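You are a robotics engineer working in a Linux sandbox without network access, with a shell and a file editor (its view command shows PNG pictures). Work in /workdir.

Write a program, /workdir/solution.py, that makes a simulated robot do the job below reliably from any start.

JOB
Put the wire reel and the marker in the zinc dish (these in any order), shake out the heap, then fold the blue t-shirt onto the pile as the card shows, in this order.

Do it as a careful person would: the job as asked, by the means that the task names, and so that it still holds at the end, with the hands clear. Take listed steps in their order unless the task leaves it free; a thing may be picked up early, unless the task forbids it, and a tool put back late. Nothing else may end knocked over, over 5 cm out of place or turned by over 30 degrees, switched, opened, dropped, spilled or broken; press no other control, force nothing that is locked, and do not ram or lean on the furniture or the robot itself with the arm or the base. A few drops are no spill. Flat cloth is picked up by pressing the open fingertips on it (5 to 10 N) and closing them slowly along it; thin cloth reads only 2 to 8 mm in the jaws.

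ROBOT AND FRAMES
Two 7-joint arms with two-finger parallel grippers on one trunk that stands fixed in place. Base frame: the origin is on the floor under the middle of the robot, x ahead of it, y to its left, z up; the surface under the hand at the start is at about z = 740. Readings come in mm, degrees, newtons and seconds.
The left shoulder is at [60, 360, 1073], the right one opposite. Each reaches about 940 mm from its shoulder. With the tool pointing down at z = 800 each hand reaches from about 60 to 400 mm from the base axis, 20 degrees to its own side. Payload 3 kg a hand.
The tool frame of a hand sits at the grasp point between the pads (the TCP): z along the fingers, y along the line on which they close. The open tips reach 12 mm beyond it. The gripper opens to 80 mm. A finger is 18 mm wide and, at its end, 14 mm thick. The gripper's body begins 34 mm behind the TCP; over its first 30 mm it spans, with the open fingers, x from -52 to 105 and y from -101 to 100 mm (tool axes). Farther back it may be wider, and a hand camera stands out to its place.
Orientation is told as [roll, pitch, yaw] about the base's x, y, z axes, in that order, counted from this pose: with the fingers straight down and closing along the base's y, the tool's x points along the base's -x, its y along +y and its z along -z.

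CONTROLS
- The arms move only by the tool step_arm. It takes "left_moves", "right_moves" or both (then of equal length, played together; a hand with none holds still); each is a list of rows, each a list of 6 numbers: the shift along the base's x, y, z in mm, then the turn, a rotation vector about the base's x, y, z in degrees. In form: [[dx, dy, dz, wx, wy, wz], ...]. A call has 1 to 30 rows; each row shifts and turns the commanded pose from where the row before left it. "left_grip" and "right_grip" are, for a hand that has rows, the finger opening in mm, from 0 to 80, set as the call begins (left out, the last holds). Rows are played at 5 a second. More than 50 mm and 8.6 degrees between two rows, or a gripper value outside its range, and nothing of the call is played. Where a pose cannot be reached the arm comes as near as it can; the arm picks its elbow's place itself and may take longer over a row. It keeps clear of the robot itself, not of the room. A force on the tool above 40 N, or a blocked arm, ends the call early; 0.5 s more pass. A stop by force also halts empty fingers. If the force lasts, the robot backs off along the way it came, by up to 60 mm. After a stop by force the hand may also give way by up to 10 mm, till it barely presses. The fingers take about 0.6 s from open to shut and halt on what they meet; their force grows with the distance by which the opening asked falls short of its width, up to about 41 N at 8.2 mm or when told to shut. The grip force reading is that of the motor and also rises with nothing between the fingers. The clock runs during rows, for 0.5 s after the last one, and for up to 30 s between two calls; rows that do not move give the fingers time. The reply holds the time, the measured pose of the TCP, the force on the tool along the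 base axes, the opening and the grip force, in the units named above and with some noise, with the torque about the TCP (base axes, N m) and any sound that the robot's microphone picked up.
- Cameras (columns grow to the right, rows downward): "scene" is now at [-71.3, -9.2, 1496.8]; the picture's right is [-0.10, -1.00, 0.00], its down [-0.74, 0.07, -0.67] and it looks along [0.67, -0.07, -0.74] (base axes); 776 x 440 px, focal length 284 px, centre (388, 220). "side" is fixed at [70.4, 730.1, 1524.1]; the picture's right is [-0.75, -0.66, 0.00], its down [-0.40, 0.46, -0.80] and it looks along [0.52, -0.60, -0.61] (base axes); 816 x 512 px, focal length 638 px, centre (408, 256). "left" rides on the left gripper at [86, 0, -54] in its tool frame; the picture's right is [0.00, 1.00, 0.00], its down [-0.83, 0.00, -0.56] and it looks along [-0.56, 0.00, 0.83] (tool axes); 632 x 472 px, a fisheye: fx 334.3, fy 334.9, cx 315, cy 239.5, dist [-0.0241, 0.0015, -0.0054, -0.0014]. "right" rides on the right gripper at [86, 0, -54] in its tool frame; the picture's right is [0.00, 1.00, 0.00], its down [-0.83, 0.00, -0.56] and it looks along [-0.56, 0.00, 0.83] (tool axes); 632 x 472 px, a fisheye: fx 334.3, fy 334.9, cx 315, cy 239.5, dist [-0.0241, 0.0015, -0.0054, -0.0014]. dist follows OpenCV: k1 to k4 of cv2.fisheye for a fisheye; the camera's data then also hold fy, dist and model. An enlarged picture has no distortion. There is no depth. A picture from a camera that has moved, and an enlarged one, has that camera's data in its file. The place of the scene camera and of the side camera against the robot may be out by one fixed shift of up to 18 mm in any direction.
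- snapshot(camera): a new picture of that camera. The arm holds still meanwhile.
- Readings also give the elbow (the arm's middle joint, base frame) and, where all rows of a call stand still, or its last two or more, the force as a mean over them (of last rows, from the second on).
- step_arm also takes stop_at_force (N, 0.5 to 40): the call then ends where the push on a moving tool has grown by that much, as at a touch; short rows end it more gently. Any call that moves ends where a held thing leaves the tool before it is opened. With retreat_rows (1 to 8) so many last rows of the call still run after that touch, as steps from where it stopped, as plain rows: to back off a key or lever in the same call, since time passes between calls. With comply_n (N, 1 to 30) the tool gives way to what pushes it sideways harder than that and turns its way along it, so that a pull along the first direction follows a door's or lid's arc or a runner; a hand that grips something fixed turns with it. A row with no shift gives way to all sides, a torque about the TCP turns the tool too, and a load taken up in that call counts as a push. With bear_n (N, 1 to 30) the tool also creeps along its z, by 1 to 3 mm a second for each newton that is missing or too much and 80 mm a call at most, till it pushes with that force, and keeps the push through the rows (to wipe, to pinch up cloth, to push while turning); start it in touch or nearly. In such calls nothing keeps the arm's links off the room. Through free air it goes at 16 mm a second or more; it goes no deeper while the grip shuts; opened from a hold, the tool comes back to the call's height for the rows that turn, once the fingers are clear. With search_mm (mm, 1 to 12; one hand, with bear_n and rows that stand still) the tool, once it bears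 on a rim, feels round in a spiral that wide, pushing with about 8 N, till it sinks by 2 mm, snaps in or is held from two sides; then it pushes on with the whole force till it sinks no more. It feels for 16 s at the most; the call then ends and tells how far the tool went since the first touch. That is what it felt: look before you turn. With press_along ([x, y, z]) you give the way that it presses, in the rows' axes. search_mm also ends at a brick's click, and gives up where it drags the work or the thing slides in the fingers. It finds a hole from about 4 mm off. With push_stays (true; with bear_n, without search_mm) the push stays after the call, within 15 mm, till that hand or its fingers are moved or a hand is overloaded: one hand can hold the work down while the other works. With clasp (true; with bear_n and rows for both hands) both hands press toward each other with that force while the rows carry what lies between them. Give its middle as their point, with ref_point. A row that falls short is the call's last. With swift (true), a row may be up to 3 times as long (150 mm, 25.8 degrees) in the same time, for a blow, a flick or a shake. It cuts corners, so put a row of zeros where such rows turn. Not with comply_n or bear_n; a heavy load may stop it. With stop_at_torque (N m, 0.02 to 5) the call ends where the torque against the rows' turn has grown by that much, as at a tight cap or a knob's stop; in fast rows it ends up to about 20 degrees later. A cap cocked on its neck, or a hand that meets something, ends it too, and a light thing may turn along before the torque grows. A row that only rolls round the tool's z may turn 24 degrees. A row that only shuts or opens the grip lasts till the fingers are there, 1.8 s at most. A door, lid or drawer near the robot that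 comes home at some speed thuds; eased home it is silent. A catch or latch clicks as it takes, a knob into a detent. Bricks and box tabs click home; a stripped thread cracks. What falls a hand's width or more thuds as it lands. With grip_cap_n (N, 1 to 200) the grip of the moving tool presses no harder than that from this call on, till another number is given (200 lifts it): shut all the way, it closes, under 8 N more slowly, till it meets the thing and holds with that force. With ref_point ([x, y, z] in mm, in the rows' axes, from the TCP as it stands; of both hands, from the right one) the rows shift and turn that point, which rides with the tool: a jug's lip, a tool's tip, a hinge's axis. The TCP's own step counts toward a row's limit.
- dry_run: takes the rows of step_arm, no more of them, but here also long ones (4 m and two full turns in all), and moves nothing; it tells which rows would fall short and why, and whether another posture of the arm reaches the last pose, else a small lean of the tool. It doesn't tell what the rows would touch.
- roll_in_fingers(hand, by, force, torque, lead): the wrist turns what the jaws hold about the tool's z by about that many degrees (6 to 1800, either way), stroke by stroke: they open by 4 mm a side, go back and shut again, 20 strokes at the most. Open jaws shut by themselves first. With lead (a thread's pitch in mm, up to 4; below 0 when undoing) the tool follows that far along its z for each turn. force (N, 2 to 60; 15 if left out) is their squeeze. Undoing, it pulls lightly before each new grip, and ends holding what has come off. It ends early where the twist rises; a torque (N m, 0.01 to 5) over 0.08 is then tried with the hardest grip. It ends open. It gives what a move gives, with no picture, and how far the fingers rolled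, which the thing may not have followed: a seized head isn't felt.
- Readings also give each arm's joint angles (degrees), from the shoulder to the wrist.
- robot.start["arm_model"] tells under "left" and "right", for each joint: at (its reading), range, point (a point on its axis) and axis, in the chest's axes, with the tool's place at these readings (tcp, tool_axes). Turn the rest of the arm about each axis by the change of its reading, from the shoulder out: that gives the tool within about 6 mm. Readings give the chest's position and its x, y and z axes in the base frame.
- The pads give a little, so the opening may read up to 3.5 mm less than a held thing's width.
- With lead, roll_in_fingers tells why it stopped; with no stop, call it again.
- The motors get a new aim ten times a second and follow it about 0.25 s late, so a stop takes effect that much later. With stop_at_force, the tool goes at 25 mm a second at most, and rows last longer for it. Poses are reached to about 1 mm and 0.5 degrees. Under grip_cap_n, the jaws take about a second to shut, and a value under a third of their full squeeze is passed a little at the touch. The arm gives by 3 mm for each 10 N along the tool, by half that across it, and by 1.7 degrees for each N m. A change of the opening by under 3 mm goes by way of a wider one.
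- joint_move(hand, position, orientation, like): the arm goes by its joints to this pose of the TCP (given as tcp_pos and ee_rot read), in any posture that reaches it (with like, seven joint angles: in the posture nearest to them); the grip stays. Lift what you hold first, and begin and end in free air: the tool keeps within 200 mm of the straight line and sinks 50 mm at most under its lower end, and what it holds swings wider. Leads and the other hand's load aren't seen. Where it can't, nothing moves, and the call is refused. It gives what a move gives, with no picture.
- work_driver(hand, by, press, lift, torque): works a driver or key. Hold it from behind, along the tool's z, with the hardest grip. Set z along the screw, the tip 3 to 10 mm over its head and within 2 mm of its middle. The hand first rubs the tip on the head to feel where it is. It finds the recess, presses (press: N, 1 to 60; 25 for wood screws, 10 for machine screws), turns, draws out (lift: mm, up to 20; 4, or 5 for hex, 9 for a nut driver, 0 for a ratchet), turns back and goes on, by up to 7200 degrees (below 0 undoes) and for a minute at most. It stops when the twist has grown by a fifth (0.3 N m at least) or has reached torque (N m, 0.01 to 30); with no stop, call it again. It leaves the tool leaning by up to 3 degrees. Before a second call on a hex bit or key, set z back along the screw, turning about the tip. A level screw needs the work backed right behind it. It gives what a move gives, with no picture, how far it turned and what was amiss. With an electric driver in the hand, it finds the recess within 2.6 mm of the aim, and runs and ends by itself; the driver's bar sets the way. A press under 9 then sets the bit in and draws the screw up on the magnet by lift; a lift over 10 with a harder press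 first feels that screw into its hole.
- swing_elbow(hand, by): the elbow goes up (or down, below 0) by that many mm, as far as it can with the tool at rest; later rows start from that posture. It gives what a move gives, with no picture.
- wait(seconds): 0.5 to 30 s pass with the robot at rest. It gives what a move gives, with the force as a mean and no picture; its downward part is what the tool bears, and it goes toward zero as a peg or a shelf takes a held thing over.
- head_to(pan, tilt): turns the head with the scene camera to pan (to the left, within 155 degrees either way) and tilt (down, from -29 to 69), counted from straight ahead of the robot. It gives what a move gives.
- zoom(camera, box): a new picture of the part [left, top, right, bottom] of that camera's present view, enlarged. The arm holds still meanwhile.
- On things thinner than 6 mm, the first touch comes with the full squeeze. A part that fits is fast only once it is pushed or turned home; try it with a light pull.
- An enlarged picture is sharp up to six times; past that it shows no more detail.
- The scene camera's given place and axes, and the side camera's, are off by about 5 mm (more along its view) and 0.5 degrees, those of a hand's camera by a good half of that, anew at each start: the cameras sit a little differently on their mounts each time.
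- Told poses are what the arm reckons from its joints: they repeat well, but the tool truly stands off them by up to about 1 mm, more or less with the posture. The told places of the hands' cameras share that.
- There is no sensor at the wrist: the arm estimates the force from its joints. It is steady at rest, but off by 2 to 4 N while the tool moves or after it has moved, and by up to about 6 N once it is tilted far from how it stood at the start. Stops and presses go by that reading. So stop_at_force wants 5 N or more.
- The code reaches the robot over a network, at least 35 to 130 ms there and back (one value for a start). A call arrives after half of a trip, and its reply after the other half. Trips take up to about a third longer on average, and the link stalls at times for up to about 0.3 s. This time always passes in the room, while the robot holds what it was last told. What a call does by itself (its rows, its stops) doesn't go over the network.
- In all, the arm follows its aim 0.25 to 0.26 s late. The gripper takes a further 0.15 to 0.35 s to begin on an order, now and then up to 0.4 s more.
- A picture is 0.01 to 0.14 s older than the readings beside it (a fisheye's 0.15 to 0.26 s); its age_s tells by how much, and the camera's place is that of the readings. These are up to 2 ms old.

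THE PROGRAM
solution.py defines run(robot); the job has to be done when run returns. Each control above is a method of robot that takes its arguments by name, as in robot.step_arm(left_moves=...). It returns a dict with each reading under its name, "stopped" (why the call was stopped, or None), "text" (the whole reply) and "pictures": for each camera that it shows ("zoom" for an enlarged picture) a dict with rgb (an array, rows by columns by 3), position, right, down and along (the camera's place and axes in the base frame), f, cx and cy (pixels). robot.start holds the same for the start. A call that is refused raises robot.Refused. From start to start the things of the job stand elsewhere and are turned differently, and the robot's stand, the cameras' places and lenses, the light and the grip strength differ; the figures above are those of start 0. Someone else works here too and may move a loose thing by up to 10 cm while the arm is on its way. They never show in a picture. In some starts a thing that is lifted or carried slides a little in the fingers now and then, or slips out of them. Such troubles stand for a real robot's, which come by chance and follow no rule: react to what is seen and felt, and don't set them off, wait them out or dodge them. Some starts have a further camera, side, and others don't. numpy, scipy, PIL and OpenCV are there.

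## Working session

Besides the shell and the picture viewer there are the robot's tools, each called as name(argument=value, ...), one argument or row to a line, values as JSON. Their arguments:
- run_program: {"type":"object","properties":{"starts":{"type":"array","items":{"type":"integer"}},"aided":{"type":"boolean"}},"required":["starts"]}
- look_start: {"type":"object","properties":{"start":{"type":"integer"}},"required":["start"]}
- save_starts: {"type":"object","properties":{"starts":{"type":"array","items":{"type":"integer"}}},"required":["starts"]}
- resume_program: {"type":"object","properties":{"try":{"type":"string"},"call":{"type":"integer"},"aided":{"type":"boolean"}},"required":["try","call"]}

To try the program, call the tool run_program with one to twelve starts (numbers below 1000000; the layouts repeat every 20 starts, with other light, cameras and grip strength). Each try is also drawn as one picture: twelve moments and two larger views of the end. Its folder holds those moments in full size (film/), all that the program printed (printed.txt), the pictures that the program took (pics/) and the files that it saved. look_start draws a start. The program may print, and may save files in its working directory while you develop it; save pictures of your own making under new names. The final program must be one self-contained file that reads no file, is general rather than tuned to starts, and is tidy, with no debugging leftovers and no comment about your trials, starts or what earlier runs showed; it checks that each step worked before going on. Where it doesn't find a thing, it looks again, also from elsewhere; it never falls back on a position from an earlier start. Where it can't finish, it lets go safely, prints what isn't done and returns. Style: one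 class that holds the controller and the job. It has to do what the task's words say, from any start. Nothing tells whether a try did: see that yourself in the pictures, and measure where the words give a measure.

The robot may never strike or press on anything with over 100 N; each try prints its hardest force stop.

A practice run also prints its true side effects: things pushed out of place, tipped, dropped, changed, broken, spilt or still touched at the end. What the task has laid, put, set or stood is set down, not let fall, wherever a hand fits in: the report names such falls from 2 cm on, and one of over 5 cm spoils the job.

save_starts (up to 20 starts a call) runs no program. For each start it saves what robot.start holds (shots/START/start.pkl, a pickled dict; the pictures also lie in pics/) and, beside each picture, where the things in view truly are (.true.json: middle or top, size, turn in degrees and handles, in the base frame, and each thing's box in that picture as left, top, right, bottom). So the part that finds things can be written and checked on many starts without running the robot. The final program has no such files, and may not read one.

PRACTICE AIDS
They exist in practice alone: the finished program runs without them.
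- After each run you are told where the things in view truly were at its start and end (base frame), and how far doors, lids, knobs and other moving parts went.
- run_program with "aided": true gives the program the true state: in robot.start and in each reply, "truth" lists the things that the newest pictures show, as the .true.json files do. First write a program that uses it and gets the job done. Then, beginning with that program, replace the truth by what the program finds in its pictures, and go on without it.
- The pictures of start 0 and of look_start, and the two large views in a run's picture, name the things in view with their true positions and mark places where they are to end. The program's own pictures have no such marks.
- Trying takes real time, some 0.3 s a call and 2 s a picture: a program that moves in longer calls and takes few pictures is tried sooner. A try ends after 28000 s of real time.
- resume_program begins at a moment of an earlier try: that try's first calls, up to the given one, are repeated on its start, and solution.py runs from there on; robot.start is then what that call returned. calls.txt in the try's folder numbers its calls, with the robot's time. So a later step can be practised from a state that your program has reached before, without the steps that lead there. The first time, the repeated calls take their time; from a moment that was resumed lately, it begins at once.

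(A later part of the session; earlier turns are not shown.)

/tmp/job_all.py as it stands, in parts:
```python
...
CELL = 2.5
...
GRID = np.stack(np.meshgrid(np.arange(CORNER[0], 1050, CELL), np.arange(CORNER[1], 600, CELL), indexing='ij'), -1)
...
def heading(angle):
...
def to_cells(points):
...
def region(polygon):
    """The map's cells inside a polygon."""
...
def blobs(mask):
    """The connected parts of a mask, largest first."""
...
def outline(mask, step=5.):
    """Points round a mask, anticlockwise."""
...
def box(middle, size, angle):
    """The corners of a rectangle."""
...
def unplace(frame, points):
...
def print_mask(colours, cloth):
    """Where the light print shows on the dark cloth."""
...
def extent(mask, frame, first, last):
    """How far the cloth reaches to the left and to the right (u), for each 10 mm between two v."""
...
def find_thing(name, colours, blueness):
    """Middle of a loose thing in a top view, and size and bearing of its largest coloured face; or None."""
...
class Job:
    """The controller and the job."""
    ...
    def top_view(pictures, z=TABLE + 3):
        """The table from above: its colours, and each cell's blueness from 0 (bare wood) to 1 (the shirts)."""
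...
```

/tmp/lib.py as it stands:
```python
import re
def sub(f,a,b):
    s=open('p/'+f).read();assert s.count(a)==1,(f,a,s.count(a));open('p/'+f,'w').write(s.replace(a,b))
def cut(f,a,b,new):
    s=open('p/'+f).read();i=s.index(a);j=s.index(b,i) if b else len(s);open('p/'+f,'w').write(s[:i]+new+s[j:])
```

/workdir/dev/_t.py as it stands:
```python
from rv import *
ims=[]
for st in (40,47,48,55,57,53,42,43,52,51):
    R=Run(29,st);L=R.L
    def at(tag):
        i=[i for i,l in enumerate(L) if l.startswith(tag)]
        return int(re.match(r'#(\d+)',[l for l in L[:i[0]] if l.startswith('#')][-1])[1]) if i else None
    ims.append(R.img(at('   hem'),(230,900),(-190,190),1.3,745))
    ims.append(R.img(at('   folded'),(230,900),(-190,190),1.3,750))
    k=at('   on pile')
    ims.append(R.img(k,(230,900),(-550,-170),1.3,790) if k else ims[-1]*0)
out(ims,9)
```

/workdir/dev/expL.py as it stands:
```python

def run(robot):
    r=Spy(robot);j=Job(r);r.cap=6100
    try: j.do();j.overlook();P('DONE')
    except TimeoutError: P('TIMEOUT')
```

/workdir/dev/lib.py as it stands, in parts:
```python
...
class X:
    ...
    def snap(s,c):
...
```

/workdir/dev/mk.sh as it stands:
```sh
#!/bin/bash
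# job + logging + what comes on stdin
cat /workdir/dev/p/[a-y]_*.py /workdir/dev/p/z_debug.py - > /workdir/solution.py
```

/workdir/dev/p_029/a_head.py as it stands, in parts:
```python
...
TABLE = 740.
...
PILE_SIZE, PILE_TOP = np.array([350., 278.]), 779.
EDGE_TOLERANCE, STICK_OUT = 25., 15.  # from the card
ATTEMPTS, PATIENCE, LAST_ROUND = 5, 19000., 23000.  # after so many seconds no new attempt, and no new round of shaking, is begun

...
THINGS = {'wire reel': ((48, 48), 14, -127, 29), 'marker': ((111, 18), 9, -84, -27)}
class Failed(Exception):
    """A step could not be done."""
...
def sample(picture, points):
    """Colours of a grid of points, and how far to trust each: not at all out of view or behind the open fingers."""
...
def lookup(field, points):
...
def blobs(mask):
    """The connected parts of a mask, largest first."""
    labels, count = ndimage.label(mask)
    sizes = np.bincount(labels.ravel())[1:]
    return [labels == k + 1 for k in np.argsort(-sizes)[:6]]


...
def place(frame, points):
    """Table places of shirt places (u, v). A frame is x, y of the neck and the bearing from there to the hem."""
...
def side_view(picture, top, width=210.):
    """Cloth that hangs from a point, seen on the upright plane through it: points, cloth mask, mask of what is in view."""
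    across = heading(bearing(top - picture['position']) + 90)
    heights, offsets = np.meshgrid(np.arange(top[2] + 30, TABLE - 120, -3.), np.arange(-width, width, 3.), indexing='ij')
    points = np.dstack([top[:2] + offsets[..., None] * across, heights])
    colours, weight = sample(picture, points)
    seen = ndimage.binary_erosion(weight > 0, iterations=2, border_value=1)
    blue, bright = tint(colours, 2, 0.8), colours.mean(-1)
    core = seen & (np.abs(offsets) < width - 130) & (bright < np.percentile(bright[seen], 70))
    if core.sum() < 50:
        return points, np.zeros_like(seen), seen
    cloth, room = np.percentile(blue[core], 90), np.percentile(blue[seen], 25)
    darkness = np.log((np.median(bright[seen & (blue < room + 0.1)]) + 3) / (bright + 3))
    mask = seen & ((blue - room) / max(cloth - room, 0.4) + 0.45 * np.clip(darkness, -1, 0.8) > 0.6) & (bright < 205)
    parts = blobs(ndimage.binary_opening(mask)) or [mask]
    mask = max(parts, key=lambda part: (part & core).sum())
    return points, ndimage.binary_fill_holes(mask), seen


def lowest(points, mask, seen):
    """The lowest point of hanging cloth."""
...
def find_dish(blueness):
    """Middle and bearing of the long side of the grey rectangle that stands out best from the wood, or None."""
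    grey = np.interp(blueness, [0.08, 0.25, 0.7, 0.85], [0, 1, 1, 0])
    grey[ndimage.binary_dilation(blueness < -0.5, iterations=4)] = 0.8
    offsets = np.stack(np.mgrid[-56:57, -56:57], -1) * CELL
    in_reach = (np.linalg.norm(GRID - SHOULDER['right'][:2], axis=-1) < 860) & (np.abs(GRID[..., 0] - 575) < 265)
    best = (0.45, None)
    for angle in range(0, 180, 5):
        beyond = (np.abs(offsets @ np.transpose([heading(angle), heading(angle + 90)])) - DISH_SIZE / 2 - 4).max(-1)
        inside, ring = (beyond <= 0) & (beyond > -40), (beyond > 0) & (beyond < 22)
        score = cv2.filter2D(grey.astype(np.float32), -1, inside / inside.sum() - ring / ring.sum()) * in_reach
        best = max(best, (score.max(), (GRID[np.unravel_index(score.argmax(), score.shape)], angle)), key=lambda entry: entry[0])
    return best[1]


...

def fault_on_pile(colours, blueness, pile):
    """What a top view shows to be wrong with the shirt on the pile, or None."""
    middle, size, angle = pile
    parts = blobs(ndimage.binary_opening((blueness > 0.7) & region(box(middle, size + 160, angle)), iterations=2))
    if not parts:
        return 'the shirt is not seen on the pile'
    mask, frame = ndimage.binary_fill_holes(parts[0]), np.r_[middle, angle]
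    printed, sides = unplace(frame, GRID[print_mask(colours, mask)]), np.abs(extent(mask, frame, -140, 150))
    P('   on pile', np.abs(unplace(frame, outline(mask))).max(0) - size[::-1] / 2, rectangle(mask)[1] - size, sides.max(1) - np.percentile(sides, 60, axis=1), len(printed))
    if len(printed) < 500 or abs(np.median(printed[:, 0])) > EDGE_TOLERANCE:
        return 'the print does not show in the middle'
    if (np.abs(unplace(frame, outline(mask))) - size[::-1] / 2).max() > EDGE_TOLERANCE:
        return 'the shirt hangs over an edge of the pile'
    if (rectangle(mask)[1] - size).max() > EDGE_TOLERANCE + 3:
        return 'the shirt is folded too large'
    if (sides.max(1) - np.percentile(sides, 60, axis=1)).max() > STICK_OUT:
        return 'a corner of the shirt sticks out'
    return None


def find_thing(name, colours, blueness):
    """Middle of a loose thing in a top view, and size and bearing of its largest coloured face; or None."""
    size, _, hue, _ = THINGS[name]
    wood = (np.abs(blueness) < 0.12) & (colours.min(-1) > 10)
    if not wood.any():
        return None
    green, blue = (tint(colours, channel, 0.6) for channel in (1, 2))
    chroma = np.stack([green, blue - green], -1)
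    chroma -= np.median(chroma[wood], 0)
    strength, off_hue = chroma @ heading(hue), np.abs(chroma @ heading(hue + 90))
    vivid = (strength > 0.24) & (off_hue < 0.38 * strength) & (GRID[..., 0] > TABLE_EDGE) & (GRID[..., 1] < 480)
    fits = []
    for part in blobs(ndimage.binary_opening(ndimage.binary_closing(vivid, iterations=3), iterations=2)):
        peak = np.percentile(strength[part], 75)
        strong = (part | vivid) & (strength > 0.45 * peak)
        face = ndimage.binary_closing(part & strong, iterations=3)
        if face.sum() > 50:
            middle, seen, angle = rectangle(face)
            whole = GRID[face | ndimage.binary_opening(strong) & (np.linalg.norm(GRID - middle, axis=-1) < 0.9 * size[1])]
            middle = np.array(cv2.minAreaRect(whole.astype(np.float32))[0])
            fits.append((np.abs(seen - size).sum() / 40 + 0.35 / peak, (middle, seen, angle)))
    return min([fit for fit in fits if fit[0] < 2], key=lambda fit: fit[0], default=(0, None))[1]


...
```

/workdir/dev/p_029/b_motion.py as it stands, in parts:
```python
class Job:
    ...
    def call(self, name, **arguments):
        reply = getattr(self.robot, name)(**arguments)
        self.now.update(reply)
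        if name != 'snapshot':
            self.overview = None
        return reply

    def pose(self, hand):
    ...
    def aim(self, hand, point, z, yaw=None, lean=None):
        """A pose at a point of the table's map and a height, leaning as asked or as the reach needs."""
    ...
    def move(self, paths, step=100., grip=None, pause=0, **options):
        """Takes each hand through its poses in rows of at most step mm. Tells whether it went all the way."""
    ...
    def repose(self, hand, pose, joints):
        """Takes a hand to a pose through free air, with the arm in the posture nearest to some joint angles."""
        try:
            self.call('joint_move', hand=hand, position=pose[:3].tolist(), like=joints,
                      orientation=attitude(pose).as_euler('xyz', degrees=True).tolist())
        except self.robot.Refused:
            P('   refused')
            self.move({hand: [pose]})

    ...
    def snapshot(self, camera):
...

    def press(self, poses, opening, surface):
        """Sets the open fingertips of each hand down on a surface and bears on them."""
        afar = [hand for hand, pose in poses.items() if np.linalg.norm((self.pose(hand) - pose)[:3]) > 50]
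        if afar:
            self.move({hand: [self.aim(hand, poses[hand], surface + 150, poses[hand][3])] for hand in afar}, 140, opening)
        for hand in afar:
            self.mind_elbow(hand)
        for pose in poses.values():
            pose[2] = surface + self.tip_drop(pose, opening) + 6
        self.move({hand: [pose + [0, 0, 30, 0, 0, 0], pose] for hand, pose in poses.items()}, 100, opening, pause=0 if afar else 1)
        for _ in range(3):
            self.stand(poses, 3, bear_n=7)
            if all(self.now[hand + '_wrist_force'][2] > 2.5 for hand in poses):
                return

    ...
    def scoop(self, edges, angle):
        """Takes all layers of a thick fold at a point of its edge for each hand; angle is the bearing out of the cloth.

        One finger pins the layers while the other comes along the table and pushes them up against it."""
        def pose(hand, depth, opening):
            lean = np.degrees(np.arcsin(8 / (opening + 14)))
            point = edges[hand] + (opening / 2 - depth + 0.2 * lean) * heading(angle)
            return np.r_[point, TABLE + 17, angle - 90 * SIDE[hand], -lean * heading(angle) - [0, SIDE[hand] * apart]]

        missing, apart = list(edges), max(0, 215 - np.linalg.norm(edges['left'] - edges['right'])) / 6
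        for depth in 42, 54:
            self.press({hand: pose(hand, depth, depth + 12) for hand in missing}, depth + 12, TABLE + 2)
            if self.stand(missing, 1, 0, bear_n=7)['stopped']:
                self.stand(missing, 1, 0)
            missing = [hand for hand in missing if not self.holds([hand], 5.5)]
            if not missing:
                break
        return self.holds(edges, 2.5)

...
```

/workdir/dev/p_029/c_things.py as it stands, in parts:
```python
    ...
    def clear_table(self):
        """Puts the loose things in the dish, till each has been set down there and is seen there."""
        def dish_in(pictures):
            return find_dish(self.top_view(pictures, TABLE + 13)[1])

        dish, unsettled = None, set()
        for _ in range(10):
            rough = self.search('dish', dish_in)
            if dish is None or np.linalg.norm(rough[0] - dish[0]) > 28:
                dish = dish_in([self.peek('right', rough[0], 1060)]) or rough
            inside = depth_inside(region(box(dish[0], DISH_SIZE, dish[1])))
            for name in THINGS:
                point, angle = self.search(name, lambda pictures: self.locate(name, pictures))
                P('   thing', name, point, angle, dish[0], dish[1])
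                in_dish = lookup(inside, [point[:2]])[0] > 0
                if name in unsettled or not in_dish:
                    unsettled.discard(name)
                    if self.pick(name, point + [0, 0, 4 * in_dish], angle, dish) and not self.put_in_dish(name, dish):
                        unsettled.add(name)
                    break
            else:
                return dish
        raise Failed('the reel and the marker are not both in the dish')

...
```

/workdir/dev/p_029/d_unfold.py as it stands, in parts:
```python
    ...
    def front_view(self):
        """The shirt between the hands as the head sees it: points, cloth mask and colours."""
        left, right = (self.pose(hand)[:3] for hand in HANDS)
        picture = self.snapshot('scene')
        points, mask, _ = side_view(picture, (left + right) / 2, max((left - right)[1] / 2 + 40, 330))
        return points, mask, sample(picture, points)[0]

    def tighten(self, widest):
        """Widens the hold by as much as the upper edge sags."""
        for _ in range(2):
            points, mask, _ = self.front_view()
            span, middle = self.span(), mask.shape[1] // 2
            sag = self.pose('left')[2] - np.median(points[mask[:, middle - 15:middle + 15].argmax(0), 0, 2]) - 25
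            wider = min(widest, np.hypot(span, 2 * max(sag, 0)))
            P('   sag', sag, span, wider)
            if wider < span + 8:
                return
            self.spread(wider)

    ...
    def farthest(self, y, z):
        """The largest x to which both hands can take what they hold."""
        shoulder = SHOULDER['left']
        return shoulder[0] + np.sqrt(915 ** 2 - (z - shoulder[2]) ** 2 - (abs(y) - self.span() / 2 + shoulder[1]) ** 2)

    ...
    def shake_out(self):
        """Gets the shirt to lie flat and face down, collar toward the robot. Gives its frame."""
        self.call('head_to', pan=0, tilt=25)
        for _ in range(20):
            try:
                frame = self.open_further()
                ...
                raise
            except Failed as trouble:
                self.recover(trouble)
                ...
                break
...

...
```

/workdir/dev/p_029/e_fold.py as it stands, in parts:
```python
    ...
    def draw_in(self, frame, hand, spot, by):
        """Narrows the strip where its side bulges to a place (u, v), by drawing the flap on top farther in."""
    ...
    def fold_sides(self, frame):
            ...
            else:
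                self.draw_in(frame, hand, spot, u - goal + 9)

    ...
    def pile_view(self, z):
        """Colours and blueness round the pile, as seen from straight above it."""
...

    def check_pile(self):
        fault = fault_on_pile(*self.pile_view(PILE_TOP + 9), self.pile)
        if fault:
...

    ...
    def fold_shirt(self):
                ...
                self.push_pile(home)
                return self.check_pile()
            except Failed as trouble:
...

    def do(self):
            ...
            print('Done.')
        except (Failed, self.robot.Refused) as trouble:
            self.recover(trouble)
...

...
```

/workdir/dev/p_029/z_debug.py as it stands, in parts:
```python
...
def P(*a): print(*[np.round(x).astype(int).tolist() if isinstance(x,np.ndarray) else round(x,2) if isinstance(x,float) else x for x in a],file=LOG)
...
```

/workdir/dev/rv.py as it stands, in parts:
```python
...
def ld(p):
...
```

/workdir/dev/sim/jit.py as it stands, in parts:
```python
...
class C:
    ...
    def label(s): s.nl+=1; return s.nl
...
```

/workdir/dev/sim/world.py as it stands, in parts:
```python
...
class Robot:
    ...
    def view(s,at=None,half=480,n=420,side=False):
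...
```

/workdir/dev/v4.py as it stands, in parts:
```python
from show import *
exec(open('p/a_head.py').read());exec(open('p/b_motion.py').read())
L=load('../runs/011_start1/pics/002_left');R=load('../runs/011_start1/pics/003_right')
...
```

```bash
cd /workdir/dev; python3 - <<'E'
import sys; sys.path.insert(0,'/tmp')
from lib import *
sub('b_motion.py','''    def press(self, poses, opening, surface):
        """Sets the open fingertips of each hand down on a surface and bears on them."""
        afar = [hand for hand, pose in poses.items() if np.linalg.norm((self.pose(hand) - pose)[:3]) > 50]
        if afar:
            self.move({hand: [self.aim(hand, poses[hand], surface + 150, poses[hand][3])] for hand in afar}, 140, opening)
''','''    def press(self, poses, opening, surface, leaning=False):
        """Sets the open fingertips of each hand down on a surface and bears on them. Hands that work close together come already leaning."""
        afar = [hand for hand, pose in poses.items() if np.linalg.norm((self.pose(hand) - pose)[:3]) > 50]
        if afar:
            self.move({hand: [self.aim(hand, poses[hand], surface + 150, poses[hand][3], poses[hand][4:] if leaning else None)]
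                       for hand in afar}, 140, opening)
''')
sub('b_motion.py','for hand in missing}, depth + 12, TABLE + 2)','for hand in missing}, depth + 12, TABLE + 2, leaning=True)')
sub('e_fold.py','self.draw_in(frame, hand, spot, u - goal + 9)','self.draw_in(frame, hand, spot, u - goal + np.interp(v, [200, 320], [-2, 9]))')
sub('a_head.py','''def fault_on_pile(colours, blueness, pile):
    """What a top view shows to be wrong with the shirt on the pile, or None."""''','''def fault_on_pile(colours, blueness, pile, slack):
    """What a top view shows to be wrong with the shirt on the pile, or None. The slack allows for doubt about the pile's place."""''')
sub('a_head.py','abs(np.median(printed[:, 0])) > EDGE_TOLERANCE:','abs(np.median(printed[:, 0])) > EDGE_TOLERANCE + slack:')
sub('a_head.py','size[::-1] / 2).max() > EDGE_TOLERANCE:','size[::-1] / 2).max() > EDGE_TOLERANCE + slack:')
sub('a_head.py','axis=1)).max() > STICK_OUT:','axis=1)).max() > STICK_OUT + slack / 2:')
sub('e_fold.py','''    def check_pile(self):
        fault = fault_on_pile(*self.pile_view(PILE_TOP + 9), self.pile)''','''    def check_pile(self, slack=0.):
        fault = fault_on_pile(*self.pile_view(PILE_TOP + 9), self.pile, slack)''')
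sub('e_fold.py','return self.check_pile()','return self.check_pile(slack=10.)')
sub('d_unfold.py','np.sqrt(915 ** 2','np.sqrt(902 ** 2')
E
python3 - <<'E'
from PIL import Image
import glob
ims=[]
for f in ['025_right.png','038_right.png']:
    p='/workdir/runs/029_start40/pics/'+f
    import os
    print(p,os.path.exists(p))
print(sorted(os.listdir('/workdir/runs/029_start40/pics'))[:40])
E
grep -h -E "marker" /workdir/runs/029_start*/log.txt | head -40;  cat /workdir/runs/029_start40/printed.txt | tail -20 | cut -c1-300
```

```text
/workdir/runs/029_start40/pics/025_right.png False
/workdir/runs/029_start40/pics/038_right.png False
['000_left.json', '000_left.png', '000_right.json', '000_right.png', '000_scene.json', '000_scene.png', '000_side.json', '000_side.png', '002_left.json', '002_left.png', '003_right.json', '003_right.png', '005_right.json', '005_right.png', '008_left.json', '008_left.png', '009_right.json', '009_right.png', '012_right.json', '012_right.png', '025_left.json', '025_left.png', '026_right.json', '026_right.png', '030_right.json', '030_right.png', '042_left.json', '042_left.png', '043_right.json', '043_right.png', '046_right.json', '046_right.png', '049_left.json', '049_left.png', '050_right.json', '050_right.png', '058_scene.json', '058_scene.png', '060_left.json', '060_left.png']
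   thing marker [472, -418, 749] 53.67 [760, -628] 90
   thing marker [737, -667, 749] -85.26 [760, -628] 90
   thing marker [458, -289, 749] 57.06 [758, -528] 90
   thing marker [729, -531, 749] 89.09 [758, -528] 90
   thing marker [476, -299, 749] 60.33 [758, -530] 90
   thing marker [505, -233, 749] 59.75 [758, -530] 90
   thing marker [730, -534, 749] 89.56 [758, -530] 90
   thing marker [468, -303, 749] 72.35 [762, -528] 90
   thing marker [744, -534, 749] 89.63 [762, -528] 90
   thing marker [428, -509, 749] 75.91 [750, -725] 90
   thing marker [716, -730, 749] 88.06 [750, -725] 90
   thing marker [477, -284, 749] 51.34 [760, -528] 90
   thing marker [742, -534, 749] -90.0 [760, -528] 90
   thing marker [471, -376, 749] 89.08 [755, -625] 90
   thing marker [726, -625, 749] -90.0 [755, -625] 90
   thing marker [482, -298, 749] 51.75 [758, -525] 90
   thing marker [736, -519, 749] -90.0 [758, -525] 90
   thing marker [360, -292, 749] 66.8 [765, -522] 90
   thing marker [751, -531, 749] 90.0 [765, -522] 90
   thing marker [420, -296, 749] -73.81 [758, -528] 90
   thing marker [735, -531, 749] -90.0 [758, -528] 90
   thing marker [370, -304, 749] 79.1 [760, -530] 90
   thing marker [388, -306, 749] 78.65 [760, -530] 90
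   thing marker [730, -541, 749] -90.0 [760, -530] 90
   thing marker [447, -284, 749] -86.8 [760, -525] 90
   thing marker [742, -530, 749] -90.0 [760, -525] 90
Done.
```

```bash
cd /workdir/runs/029_start40; python3 - <<'E'
from PIL import Image
a=Image.open('pics/030_right.png'); b=Image.open('pics/046_right.png'); c=Image.open('pics/043_right.png')
import glob
last=sorted(glob.glob('film/*.png')); print(last)
W=Image.new('RGB',(1264,944))
W.paste(a,(0,0)); W.paste(b,(632,0)); W.paste(c,(0,472))
W.paste(Image.open('pics/005_right.png'),(632,472))
W.save('/workdir/dev/out/a.png')
E
```

```text
['film/00_0s.png', 'film/01_26s.png', 'film/02_65s.png', 'film/03_85s.png', 'film/04_100s.png', 'film/05_117s.png', 'film/06_156s.png', 'film/07_196s.png', 'film/08_211s.png', 'film/09_228s.png', 'film/10_319s.png', 'film/11_367s.png']
```

View /workdir/dev/out/a.png

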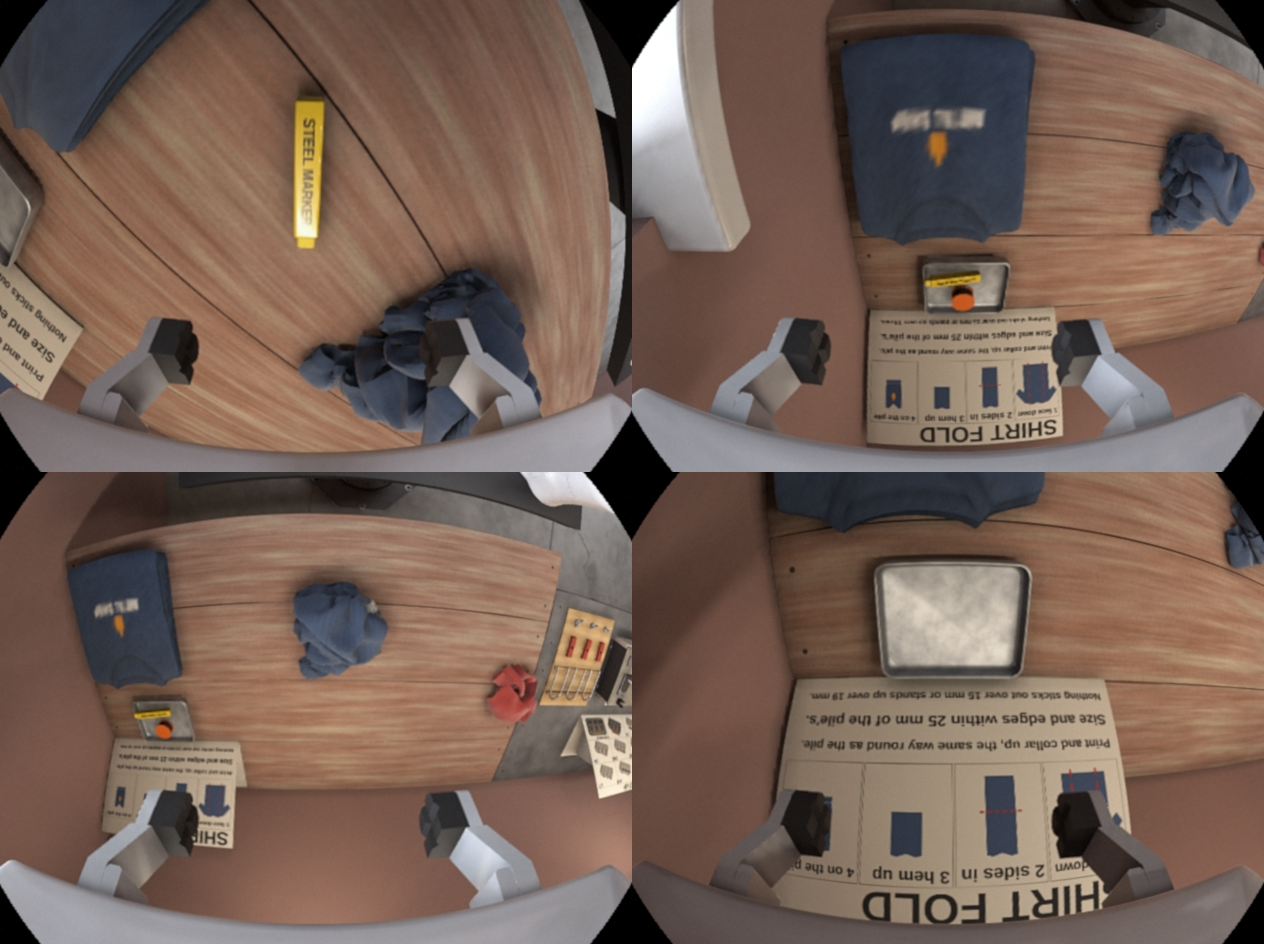

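```bash
cd /workdir/dev; cat t.sh; cat expL.py | ./mk.sh >/dev/null 2>&1; ./t.sh <<'E'
import glob,json
p=ld('/workdir/runs/029_start40/pics/030_right.png')
print(p['rgb'][100:250:8,309])
c,b=Job.top_view([p],754)
print(find_thing('marker',c,b))
i,j=np.round(to_cells([479,-416])).astype(int)
for k in range(-30,36,3):
    q=np.array([479,-416])+k*CELL*heading(52)
    i,j=np.round(to_cells(q)).astype(int)
    print(k*CELL,c[i,j],round(b[i,j],2))
E
```

```text
#!/bin/bash
cd /workdir/dev; (echo "from rv import *"; cat) > /workdir/dev/_t.py; OMP_NUM_THREADS=1 python3 _t.py
[[ 91  70  13]
 [190 152  37]
 [194 157  44]
 [106  85  29]
 [133 108  48]
 [101  85  47]
 [146 123  67]
 [206 175  90]
 [225 188  79]
 [138 118  76]
 [192 165 104]
 [196 171 108]
 [195 174 124]
 [193 173 126]
 [219 202 152]
 [226 209 166]
 [248 249 216]
 [247 236 184]
 [234 202  76]]
(array([ 478.2019043 , -416.24038696]), array([67.72451782, 17.83245087]), 52.09477615356445)
-75.0 [121.  96.  79.] 0.1
-67.5 [110.  81.  67.] 0.06
-60.0 [104.  76.  62.] 0.03
-52.5 [55. 38. 30.] 0.02
-45.0 [79. 58. 47.] 0.01
-37.5 [46. 32. 23.] -0.26
-30.0 [189. 152.  37.] -1.26
-22.5 [163. 132.  46.] -0.94
-15.0 [182. 150.  61.] -0.72
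-7.5 [137. 116.  68.] -0.51
0.0 [170. 141.  62.] -0.45
7.5 [220. 185.  84.] -0.53
15.0 [155. 134.  88.] -0.25
22.5 [172. 150. 107.] -0.1
30.0 [171. 150. 106.] 0.0
37.5 [204. 183. 140.] 0.12
45.0 [225. 211. 163.] 0.27
52.5 [244. 241. 217.] 0.46
60.0 [247. 250. 234.] 0.43
67.5 [234. 204.  80.] -0.52
75.0 [165. 128.  83.] -0.23
82.5 [160. 124. 101.] 0.07
```

```bash
cd /workdir/dev; cp /workdir/solution.py /tmp/old_sol.py; python3 - <<'E'
import sys; sys.path.insert(0,'/tmp')
from lib import *
sub('a_head.py','''def find_thing(name, colours, blueness):''','''def whole_length(chroma, middle, seen, angle, length):
    """The middle of a long thing of which glare leaves only a part in colour: where its whole length differs most from what lies beside it."""
    steps = np.arange(-length, length + 1, 2.)
    points = middle + np.outer(steps, heading(angle)) + np.outer([0, -24, 24], heading(angle + 90))[:, None]
    lines = np.stack([lookup(chroma[..., k], points) for k in (0, 1)], -1)
    differs = np.minimum(np.linalg.norm(lines[0] - np.median(lines[1:], axis=(0, 1)), axis=1), 0.18)
    score = ndimage.uniform_filter1d(differs, length // 2) * (np.abs(steps) < (length - seen) / 2 + 2)
    return points[0, score.argmax()]


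def find_thing(name, colours, blueness):''')
sub('a_head.py','''            fits.append((np.abs(seen - size).sum() / 40''','''            if size[0] > size[1] and seen[0] < size[0] - 14:
                middle = whole_length(chroma, middle, seen[0], angle, size[0])
            fits.append((np.abs(seen - size).sum() / 40''')
sub('c_things.py','''                in_dish = lookup(inside, [point[:2]])[0] > 0
''','''                ends = point[:2] + np.outer([-0.5, 0.5], np.ptp(THINGS[name][0]) * heading(angle))
                in_dish = lookup(inside, ends).min() > 0
''')
E
cat expL.py | ./mk.sh >/dev/null 2>&1; head -20 rv.py; ./t.sh <<'E'
import glob,json,re,importlib.util
sp=importlib.util.spec_from_file_location('old','/tmp/old_sol.py'); old=importlib.util.module_from_spec(sp); sp.loader.exec_module(old)
for d in sorted(glob.glob('/workdir/runs/029_start*'))+sorted(glob.glob('/workdir/runs/028_start*')):
    fs=sorted(glob.glob(d+'/pics/0[2-5]*_right.png'))[:5]
    for f in fs:
        p=ld(f); c,b=Job.top_view([p],754 if p['position'][2]<1000 else 749)
        a,n=old.find_thing('marker',c,b),find_thing('marker',c,b)
        if a is None or n is None: 
            if (a is None)!=(n is None): print(f,'NONE')
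            continue
        if np.linalg.norm(a[0]-n[0])>0.1: print(f[14:],round(p['position'][2]),a[0].round(),a[1].round(),'->',n[0].round())
E
```

```text
"""pictures of a real run by call number"""
import sys,re,glob;sys.path.insert(0,'/workdir/dev/sim');sys.path.insert(0,'/workdir/dev')
from ex import *
from cam import load as _load
def ld(p):
    c=_load(p)
    if 'dist' in c: c['dist']=np.array(c['dist'])
    return c
class Run:
    def __init__(s,n,st=None):
        s.d=f'/workdir/runs/{n:03d}_start{st}' if st is not None else '/workdir/runs/'+n;s.L=open(s.d+'/log.txt').read().split('\n');s.snap={};s.truth={};cnt={};t=None;s.st=st
        for i,l in enumerate(s.L):
            m=re.match(r'#(\d+) \S+ (\S*) snapshot (\w+)',l)
            if m:
                P=[p for p in sorted(glob.glob(f'{s.d}/pics/*_{m[3]}.png')) if '/000_' not in p];k=cnt.get(m[3],0);cnt[m[3]]=k+1
                if k<len(P): s.snap[int(m[1])]=(m[2],m[3],P[k])
                if s.L[i+1].startswith('     shirt'): t=np.array([x.split(',') for x in s.L[i+1].split()[1:6]],float)
                s.truth[int(m[1])]=t
    def looks(s): return [k for k,v in s.snap.items() if v[0].startswith('overlook<look') and v[1]=='right']
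    def pics(s,k): return [ld(s.snap[j][2]) for j in ((k-1,k) if s.snap[k][0].startswith('overlook') else (k,))]
029_start40/pics/026_right.png 1457 [ 472. -418.] [76. 24.] -> [ 480. -407.]
029_start40/pics/030_right.png 954 [ 478. -416.] [68. 18.] -> [ 490. -401.]
029_start51/pics/030_right.png 954 [ 476. -304.] [84. 19.] -> [ 482. -297.]
028_start31/pics/030_right.png 955 [ 478. -300.] [78. 18.] -> [ 484. -291.]
```

```bash
cd /workdir/runs; for s in 40 42 43 47 48 51 52 55 57; do echo == $s; grep -E "^   pile|^   pushed|on pile|FAILED" 029_start$s/log.txt | cut -c1-120 | tr '\n' '|'; echo; done; grep -A22 "   folded" 029_start52/log.txt | cut -c1-200 | grep -v "     shirt" | head -30
```

```text
== 40
   pile [460, -685] [336, 268] 0.77|   pile [457, -681] [336, 267] 1.17|   pile [460, -349] [335, 268] 0.87|   on pile [10, 15] [14, 7] [4, 2] 804|   pushed [460, -680] [452, -683] [347, 276] -0.15|   on pile [6, 6] [10, 10] [2, 4] 780|
== 42
   pile [464, -579] [344, 275] 1.28|   pile [464, -579] [344, 274] 1.27|   pile [463, -346] [342, 273] 1.27|   on pile [28, 16] [19, 31] [10, 13] 794|FAILED the shirt hangs over an edge of the pile|   pushed [463, -576] [462, -580] [362, 291] -1.44|
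== 43
   pile [468, -578] [341, 270] 0.71|   pile [468, -578] [341, 270] 0.69|   pile [468, -360] [340, 271] 1.14|   on pile [15, 21] [16, 9] [12, 10] 828|   pushed [468, -574] [476, -577] [360, 280] -2.64|   on pile [5, 10] [18, 9] [2, 4] 803|FAILED the print does not show in the middle|
== 47
   pile [451, -563] [343, 273] -0.6|   pile [451, -562] [343, 272] -0.58|   pile [451, -344] [342, 272] 0.0|   on pile [3, 10] [19, 3] [0, 2] 760|   pushed [451, -561] [451, -560] [359, 276] 1.89|   on pile [2, 10] [17, 4] [4, 4] 771|
== 48
   pile [461, -675] [342, 273] 0.76|   pile [461, -675] [341, 273] 0.88|   pile [463, -342] [342, 273] 0.6|   on pile [20, 13] [23, 20] [8, 2] 774|   pushed [463, -671] [466, -654] [361, 292] 0.0|   on pile [10, 14] [23, 19] [12, 2] 754|
== 51
   pile [461, -582] [344, 273] 1.02|   pile [463, -580] [346, 273] 0.8|   pile [464, -342] [344, 273] 0.61|FAILED the folded shirt could not be picked up|   pushed [464, -578] [458, -348] [336, 266] 0.65|   pushed [458, -577] [460, -579] [333, 266] 2.45|
== 52
   pile [469, -575] [344, 273] 0.76|   pile [471, -577] [345, 273] 0.7|   pile [469, -353] [344, 273] 1.25|   on pile [17, 34] [44, 17] [4, 12] 832|FAILED the print does not show in the middle|   pushed [469, -573] [484, -575] [387, 290] -1.63|
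== 55
   pile [461, -584] [342, 272] 0.01|   pile [461, -584] [341, 271] 0.73|   pile [460, -362] [341, 272] 0.64|   on pile [5, 16] [16, 1] [4, 4] 808|   pushed [460, -580] [453, -586] [354, 276] -2.0|   on pile [2, 7] [13, 4] [6, 2] 792|
== 57
   pile [457, -570] [348, 276] 1.3|   pile [455, -571] [347, 276] 1.64|   pile [455, -334] [347, 276] 1.79|   on pile [23, 23] [17, 21] [10, 8] 831|   pushed [455, -567] [445, -571] [364, 296] -0.93|   on pile [12, 8] [16, 20] [2, 6] 826|
   folded 347.63 262.0
#170 t280.8|3727 peek<pile_view 5  r:401,-575,1201 F0,0,2 w79.9 r[0,0,0] q[22,-40,-40,127,-24,86,-9]
#171 t0.0|3729 peek<pile_view snapshot right
   pile [471, -577] [345, 273] 0.7
#172 t282.9|3731 pull_pile<fold_shirt 5  r:482,-578,803 F-1,0,1 w70.1 r[0,20,0] q[16,32,-40,128,17,48,-36]
#173 t285.1|3736 pull_pile<fold_shirt 8  r:482,-578,789 F-5,1,18 w70.1 r[0,20,0] q[15,33,-38,128,18,46,-36]
#174 t286.5|3740 shove<pull_pile 26  r:481,-565,790 F-4,3,9 w69.6 r[0,20,0] q[17,32,-38,129,18,46,-35]
     ! stopped in row 4 (right hand): the force on the tool passed its limit at 40 N (the readings are from after the stop); the commanded pose is now the measured one
#175 t288.0|3744 shove<pull_pile 4  r:482,-566,789 F-7,4,17 w70.1 r[0,20,0] q[16,32,-38,129,18,46,-35]
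#176 t293.5|3761 shove<pull_pile 24  r:483,-340,789 F-1,-7,20 w69.6 r[0,19,0] q[34,24,-29,137,20,44,-12]
#177 t294.5|3763 pull_pile<fold_shirt 2  r:482,-338,903 F-1,0,0 w70.1 r[0,20,0] q[38,6,-36,138,5,57,-1]
#178 t296.0|3765 peek<pile_view 4  r:404,-351,1201 F-2,-1,1 w70.1 r[0,0,0] q[33,-43,-22,135,-15,86,18]
#179 t0.0|3767 peek<pile_view snapshot right
   pile [469, -353] [344, 273] 1.25
#180 t298.1|3769 rest<overlook 4  l:330,210,1400 F0,2,0 w79.9 r[0,0,0] q[22,-33,4,100,2,112,26] r:330,-210,1399 F0,0,1 w79.9 r[0,0,0] q[38,-33,-5,100,-3,113,33]
#181 t0.0|3771 overlook<search snapshot left
#182 t0.0|3772 overlook<search snapshot right
   packet [54, 352] [-98, 346] [106, 124, 130, 126, 114, 114, 112, 110, 106, 52] [-134, -142, -142, -148, -148, -150, -152, -154, -156, -60]
#183 t300.9|3776 press<scoop 5  l:538,61,895 F0,0,1 w54.0 r[0,0,-87] q[12,19,20,124,-11,40,-48] r:540,-89,894 F-2,0,4 w54.0 r[0,0,93] q[47,17,-18,126,7,39,-69]
#184 t302.7|3800 press<scoop 2  l:538,64,763 F0,1,2 w54.0 r[-7,-11,-86] q[5,37,23,122,-2,24,-61] r:540,-91,763 F-1,1,3 w54.0 r[6,-10,92] q[32,33,-4,123,31,28,-92]
#185 t304.0|3823 press<scoop 3  l:538,63,761 F0,1,2 w54.0 r[-7,-11,-86] q[5,38,23,122,-2,24,-60] r:540,-90,760 F-2,0,5 w54.0 r[6,-10,92] q[32,34,-4,122,31,28,-92]
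#186 t305.3|3847 press<scoop 3  l:537,62,759 F1,1,6 w54.0 r[-8,-11,-86] q[5,38,23,122,-2,24,-60] r:539,-91,760 F-1,1,6 w54.0 r[6,-10,92] q[32,34,-3,122,31,28,-92]
#187 t306.9|3889 scoop<onto_pile 1  l:538,62,760 F3,0,6 w3.8 r[-7,-11,-86] q[5,38,23,122,-2,24,-60] r:540,-91,762 F-2,0,9 w6.5 r[6,-11,92] q[32,34,-3,122,31,28,-92]
```

```bash
cd /workdir/dev/sim; (OMP_NUM_THREADS=1 FLAT="(520,0,180,1)" timeout 400 python3 run1.py 18 > /tmp/s18.txt 2>&1 &) ; OMP_NUM_THREADS=1 timeout 240 python3 run1.py 0 > /tmp/s0.txt 2>&1; tail -25 /tmp/s18.txt | cut -c1-200; echo; tail -12 /tmp/s0.txt | cut -c1-200
```

```text
Done.
0 288.0768000000913 ['set wire reel fall -4', 'set marker fall -4'] {'far': -49, 'near': 29, 'left': 10, 'right': 12, 'top': 23, 'printup': 1.0, 'neck': [115.0, 19.0], 'indish': [True, True]}
```

```bash
sleep 45; cat /tmp/s18.txt | cut -c1-220; grep -E "FAILED|on pile|packet|FLAT" /tmp/r18/log.txt /tmp/r0/log.txt | cut -c1-200; grep -A4 "   packet" /tmp/r0/log.txt | cut -c1-220; cd /workdir/dev; grep -n "lowest(" /tmp/final.py
```

```text
/tmp/r18/log.txt:FLAT [182, -6, 1]
/tmp/r18/log.txt:   packet [87, 335] [-123, 341] [120, 164, 166, 156, 148, 138, 132, 132, 136, 0] [-126, -128, -138, -152, -160, -162, -166, -170, -162, 0]
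/tmp/r18/log.txt:   on pile [18, 36] [27, 27] [18, 4] 632
/tmp/r18/log.txt:FAILED the shirt hangs over an edge of the pile
/tmp/r0/log.txt:FLAT [187, -10, 2]
/tmp/r0/log.txt:   packet [80, 345] [-72, 344] [154, 158, 156, 150, 144, 142, 138, 134, 132, 0] [-126, -144, -146, -142, -140, -136, -132, -128, -118, 0]
/tmp/r0/log.txt:   on pile [7, 23] [14, 13] [8, 8] 674
/tmp/r0/log.txt:   on pile [6, 9] [15, 12] [6, 10] 672
   packet [80, 345] [-72, 344] [154, 158, 156, 150, 144, 142, 138, 134, 132, 0] [-126, -144, -146, -142, -140, -136, -132, -128, -118, 0]
#203 t242.8|34 press<scoop 5  l:516,78,892 F2,1,0 w54.0 r[-7,-10,-88] q[30,14,0,129,20,39,-75] r:520,-74,892 F2,0,1 w54.0 r[6,-10,91] q[23,15,7,128,17,39,-75]
#204 t243.9|34 press<scoop 2  l:516,78,766 F0,2,0 w54.0 r[-7,-10,-88] q[26,31,4,126,25,25,-82] r:519,-74,766 F-1,1,0 w54.0 r[7,-10,91] q[21,32,9,126,18,24,-79]
#205 t245.1|34 press<scoop 3  l:516,78,758 F1,0,8 w54.0 r[-7,-10,-88] q[25,33,5,126,25,24,-81] r:519,-74,758 F-1,0,8 w54.0 r[7,-10,91] q[21,34,10,125,18,24,-79]
#206 t246.0|35 scoop<onto_pile 1  l:516,78,759 F0,2,7 w5.5 r[-7,-10,-88] q[24,32,6,126,24,24,-81] r:519,-74,758 F-1,-1,8 w4.6 r[7,-10,91] q[20,34,10,125,17,24,-79]
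212:def lowest(points, mask, seen):
791:    def take_lowest(self, holder):
795:            level = np.clip(lowest(*side_view(self.snapshot('scene'), top))[2], 885, 1300)
800:                rays.append((picture['position'], lowest(*side_view(picture, top))))
868:            span, stay = self.take_lowest(holder), by_sleeve and tries < 1
```

```bash
cd /workdir/dev; ./t.sh <<'E'
import re
for n,sts in ((29,(40,42,43,47,48,52,55,57)),(28,(25,26,29,30,32,33,34,36,38,39))):
  for st in sts:
    try:
        r=Run(n,st); L=r.L
        i=[k for k,l in enumerate(L) if l.startswith('   on pile')][0]
        pl=[l for l in L[:i] if l.startswith('   pile')][-1]; v=list(map(float,re.findall(r'-?[\d.]+',pl)))
        pk=[l for l in L[:i] if l.startswith('   packet')][-1]; w=list(map(float,re.findall(r'-?[\d.]+',pk)))
        k=int([re.match(r'#(\d+)',l)[1] for l in L[:i] if l.startswith('#') and 'snapshot right' in l][-1])
        c,b=Job.top_view([ld(r.snap[k][2])],PILE_TOP+9)
        mid,size,ang=np.array(v[:2]),np.array(v[2:4]),v[4]
        m=ndimage.binary_fill_holes(blobs(ndimage.binary_opening((b>0.7)&region(box(mid,size+160,ang)),iterations=2))[0]); fr=np.r_[mid,ang]
        o=unplace(fr,outline(m)); pr=unplace(fr,GRID[print_mask(c,m)]); e=extent(m,fr,-150,160)
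        print(n,st,'uc',(w[0]+w[2])/2,'len',(w[1]+w[3])/2,'| left',round(o[:,0].max()-size[1]/2),'right',round(-o[:,0].min()-size[1]/2),'far',round(o[:,1].max()-size[0]/2),'near',round(-o[:,1].min()-size[0]/2),'print',np.median(pr,0).round(),'L',(e[0][::6]-size[1]/2).round(),'R',(-e[1][::6]-size[1]/2).round(), 'ang',ang)
    except Exception as x: print(n,st,repr(x)[:50])
E
```

```text
29 40 uc -7.0 len 335.0 | left 10 right -3 far 0 near 16 print [ -1. -35.] L [ 8. 10.  6.  4.  6. -4.] R [ -2.  -4.  -4.  -2.  -4. -28.] ang 0.87
29 42 uc -16.0 len 327.0 | left 13 right 28 far 11 near 16 print [ 8. -7.] L [ 14.   4.   4.  -6.  -4. -26.] R [ -8.   8.  20.  28.  -0. -34.] ang 1.27
29 43 uc -5.0 len 331.0 | left 14 right 11 far 21 near -1 print [22. -9.] L [ 10.   6.   2.  -2.  -6. -16.] R [ -6.  -8.  -4.   2.  12. -10.] ang 1.14
29 47 uc -2.0 len 330.0 | left 3 right 0 far 10 near 10 print [  7. -21.] L [ 4.  0. -2.  4.  4.  4.] R [ -8.  -8.  -8.  -2.  -2. -14.] ang 0.0
29 48 uc -1.0 len 339.0 | left 19 right 0 far 13 near 10 print [-5. -8.] L [12. 12. 12. 12. 16.  2.] R [-4. -6. -6. -2. -0. -8.] ang 0.6
29 52 uc -22.0 len 349.0 | left 10 right 17 far 33 near 7 print [39.  5.] L [10.  4.  2.  4. -0. -8.] R [ -6.  -4.   6.  12.  16. -32.] ang 1.25
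29 55 uc -7.0 len 320.5 | left -1 right 5 far 3 near 15 print [  7. -43.] L [  0.  -6.  -6. -10.  -4. -42.] R [ -4.  -6.   0.   6.   6. -24.] ang 0.64
29 57 uc -6.0 len 323.5 | left 11 right 22 far -5 near 23 print [-13. -42.] L [  8.   2.  -2.  -8.  -6. -24.] R [ -4.   6.  14.  20.  16. -20.] ang 1.79
28 25 IndexError('list index out of range')
28 26 IndexError('list index out of range')
28 29 IndexError('list index out of range')
28 30 IndexError('list index out of range')
28 32 IndexError('list index out of range')
28 33 IndexError('list index out of range')
28 34 IndexError('list index out of range')
28 36 IndexError('list index out of range')
28 38 IndexError('list index out of range')
28 39 IndexError('list index out of range')
```

```bash
cd /workdir/dev; python3 - <<'E'
import sys; sys.path.insert(0,'/tmp')
from lib import *
sub('b_motion.py','''        reply = getattr(self.robot, name)(**arguments)
''','''        try:
            reply = getattr(self.robot, name)(**arguments)
        except self.robot.Refused as refusal:
            raise Failed(f'the robot refused a call ({refusal})') from refusal
''')
sub('b_motion.py','''        except self.robot.Refused:
            P('   refused')''','''        except Failed:
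            P('   refused')''')
sub('e_fold.py','except (Failed, self.robot.Refused) as trouble:','except Failed as trouble:')
sub('a_head.py','labels, count = ndimage.label(mask)','labels = ndimage.label(mask)[0]')
sub('a_head.py','through it: points, cloth mask, mask of what is in view."""','through it: the points of that plane, and the cloth\'s mask."""')
sub('a_head.py','return points, np.zeros_like(seen), seen','return points, np.zeros_like(seen)')
sub('a_head.py','return points, ndimage.binary_fill_holes(mask), seen','return points, ndimage.binary_fill_holes(mask)')
sub('a_head.py','def lowest(points, mask, seen):','def lowest(points, mask):')
sub('d_unfold.py','points, mask, _ = side_view(picture, (left + right) / 2, max((left - right)[1] / 2 + 40, 330))\n        return points, mask, sample(picture, points)[0]','return side_view(picture, (left + right) / 2, max((left - right)[1] / 2 + 40, 330))')
sub('d_unfold.py','''        picture = self.snapshot('scene')
        return side_view(picture, (left''','''        return side_view(self.snapshot('scene'), (left''')
sub('d_unfold.py','as the head sees it: points, cloth mask and colours."""','as the head sees it: points and cloth mask."""')
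sub('d_unfold.py','points, mask, _ = self.front_view()','points, mask = self.front_view()')
E
grep -n "front_view\|side_view" p/*.py; grep -n "in_reach = " p/*.py; cat p/z_debug.py; cat expL.py; cat sim/world.py | grep -n Refused | head
```

```text
p/a_head.py:193:def side_view(picture, top, width=210.):
p/d_unfold.py:68:            level = np.clip(lowest(*side_view(self.snapshot('scene'), top))[2], 885, 1300)
p/d_unfold.py:73:                rays.append((picture['position'], lowest(*side_view(picture, top))))
p/d_unfold.py:104:    def front_view(self):
p/d_unfold.py:107:        return side_view(self.snapshot('scene'), (left + right) / 2, max((left - right)[1] / 2 + 40, 330))
p/d_unfold.py:112:            points, mask = self.front_view()
p/d_unfold.py:146:                hanging = self.front_view()[1].sum() * 9
p/a_head.py:293:    in_reach = (np.linalg.norm(GRID - SHOULDER['right'][:2], axis=-1) < 860) & (np.abs(GRID[..., 0] - 575) < 265)


import time
LOG=open('log.txt','w',buffering=1)
def P(*a): print(*[np.round(x).astype(int).tolist() if isinstance(x,np.ndarray) else round(x,2) if isinstance(x,float) else x for x in a],file=LOG)
class Spy:
    def __init__(s,robot): s.r=robot;s.start=robot.start;s.Refused=robot.Refused;s.t0=time.time();s.n=0;s.truth=robot.start.get('truth');s.last=None;s.cap=4200
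    def __getattr__(s,name):
        def f(**k):
            import sys
            fr=sys._getframe(1);st=[]
            while fr and len(st)<3:
                if fr.f_code.co_name not in('call','move','stand','snapshot','<listcomp>','<dictcomp>','run','<module>','_run_code','_run_module_as_main'): st.append(fr.f_code.co_name)
                fr=fr.f_back
            if time.time()-s.t0>s.cap: raise TimeoutError
            o=getattr(s.r,name)(**k);s.n+=1
            hs=[h for h in HANDS if h+'_moves' in k or k.get('hand')==h];I=lambda v:','.join('%d'%round(x) for x in v)
            P(f"#{s.n} t{o.get('time_s',0):.1f}|{time.time()-s.t0:.0f} {'<'.join(st[:2])} {name if name!='step_arm' else len(k[hs[0]+'_moves'])} {k.get('camera','')}",*[f"{h[0]}:{I(o[h+'_tcp_pos'])} F{I(o[h+'_wrist_force'])} w{o[h+'_gripper_width']} r[{I(o[h+'_ee_rot'])}] q[{I(o[h+'_joint angles'])}]" for h in hs])
            ex=[l for l in o['text'].split('\n') if l and not l.startswith(('time_s','left_','right_','chest','head','left joints','right joints','stops so far'))]
            if ex and name not in('snapshot','zoom'): P('     !',' / '.join(ex)[:330])
            if 'truth' in o:
                s.truth=o['truth'];t=s.thing('blue t-shirt')
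                if t and name in('snapshot','zoom'):
                    line='     shirt %s top %d open %.2f'%(' '.join(I(c) for c in t['own_corners']+[t['neck']]),t['top_z'],t['lies_open'])
                    if line!=s.last: P(line)
                    s.last=line
            return o
        return f
    def thing(s,n):
        T=[t for t in s.truth or [] if t['name']==n]
        return max(T,key=lambda t:t.get('centre',[0,0,0])[2]) if T else None

def run(robot):
    r=Spy(robot);j=Job(r);r.cap=6100
    try: j.do();j.overlook();P('DONE')
    except TimeoutError: P('TIMEOUT')
59:class Refused(Exception): pass
61:    Refused=Refused
189:        if not 1<=n<=30 or any(len(m)!=n for m in M.values()): raise Refused('rows')
190:        if not dry and any(np.linalg.norm(m[:,:3],axis=1).max()>50*f or np.linalg.norm(m[:,3:],axis=1).max()>8.6*f for m in M.values()): raise Refused('row too long')
191:        if k.get('swift') and k.get('bear_n'): raise Refused('swift with bear')
210:                if not 0<=g<=80: raise Refused('grip')
224:        if np.linalg.norm(a.fk(q)[0]-position)>3: raise Refused('unreachable')
```

```bash
cd /workdir/dev; sed -i 's/    in_reach = (np.linalg.norm(GRID - SHOULDER/    reachable = (np.linalg.norm(GRID - SHOULDER/; s/ring \/ ring.sum()) \* in_reach/ring \/ ring.sum()) * reachable/' p/a_head.py; cat p/[a-y]_*.py | grep -v '^\s*P(' | sed 's/= 5, 19000., 23000. /= 5, 9000., 10500. /' > /workdir/solution.py; grep -n "reachable\|PATIENCE\|time\.\|open(\|truth" /workdir/solution.py; cd sim; (OMP_NUM_THREADS=1 timeout 200 python3 run1.py 4 > /tmp/s4.txt 2>&1 &) ; OMP_NUM_THREADS=1 timeout 200 python3 run1.py 0 2>&1 | tail -5 | cut -c1-250; sleep 20; tail -5 /tmp/s4.txt | cut -c1-250
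```

```text
45:ATTEMPTS, PATIENCE, LAST_ROUND = 5, 9000., 10500.  # after so many seconds no new attempt, and no new round of shaking, is begun
293:    reachable = (np.linalg.norm(GRID - SHOULDER['right'][:2], axis=-1) < 860) & (np.abs(GRID[..., 0] - 575) < 265)
298:        score = cv2.filter2D(grey.astype(np.float32), -1, inside / inside.sum() - ring / ring.sum()) * reachable
378:        self.began = time.monotonic()
941:            if time.monotonic() - self.began > LAST_ROUND:
1176:            if time.monotonic() - self.began > PATIENCE:
Done.
0 287.9232000000912 ['set wire reel fall -4', 'set marker fall -4'] {'far': -49, 'near': 29, 'left': 10, 'right': 12, 'top': 23, 'printup': 1.0, 'neck': [115.0, 19.0], 'indish': [True, True]}
```

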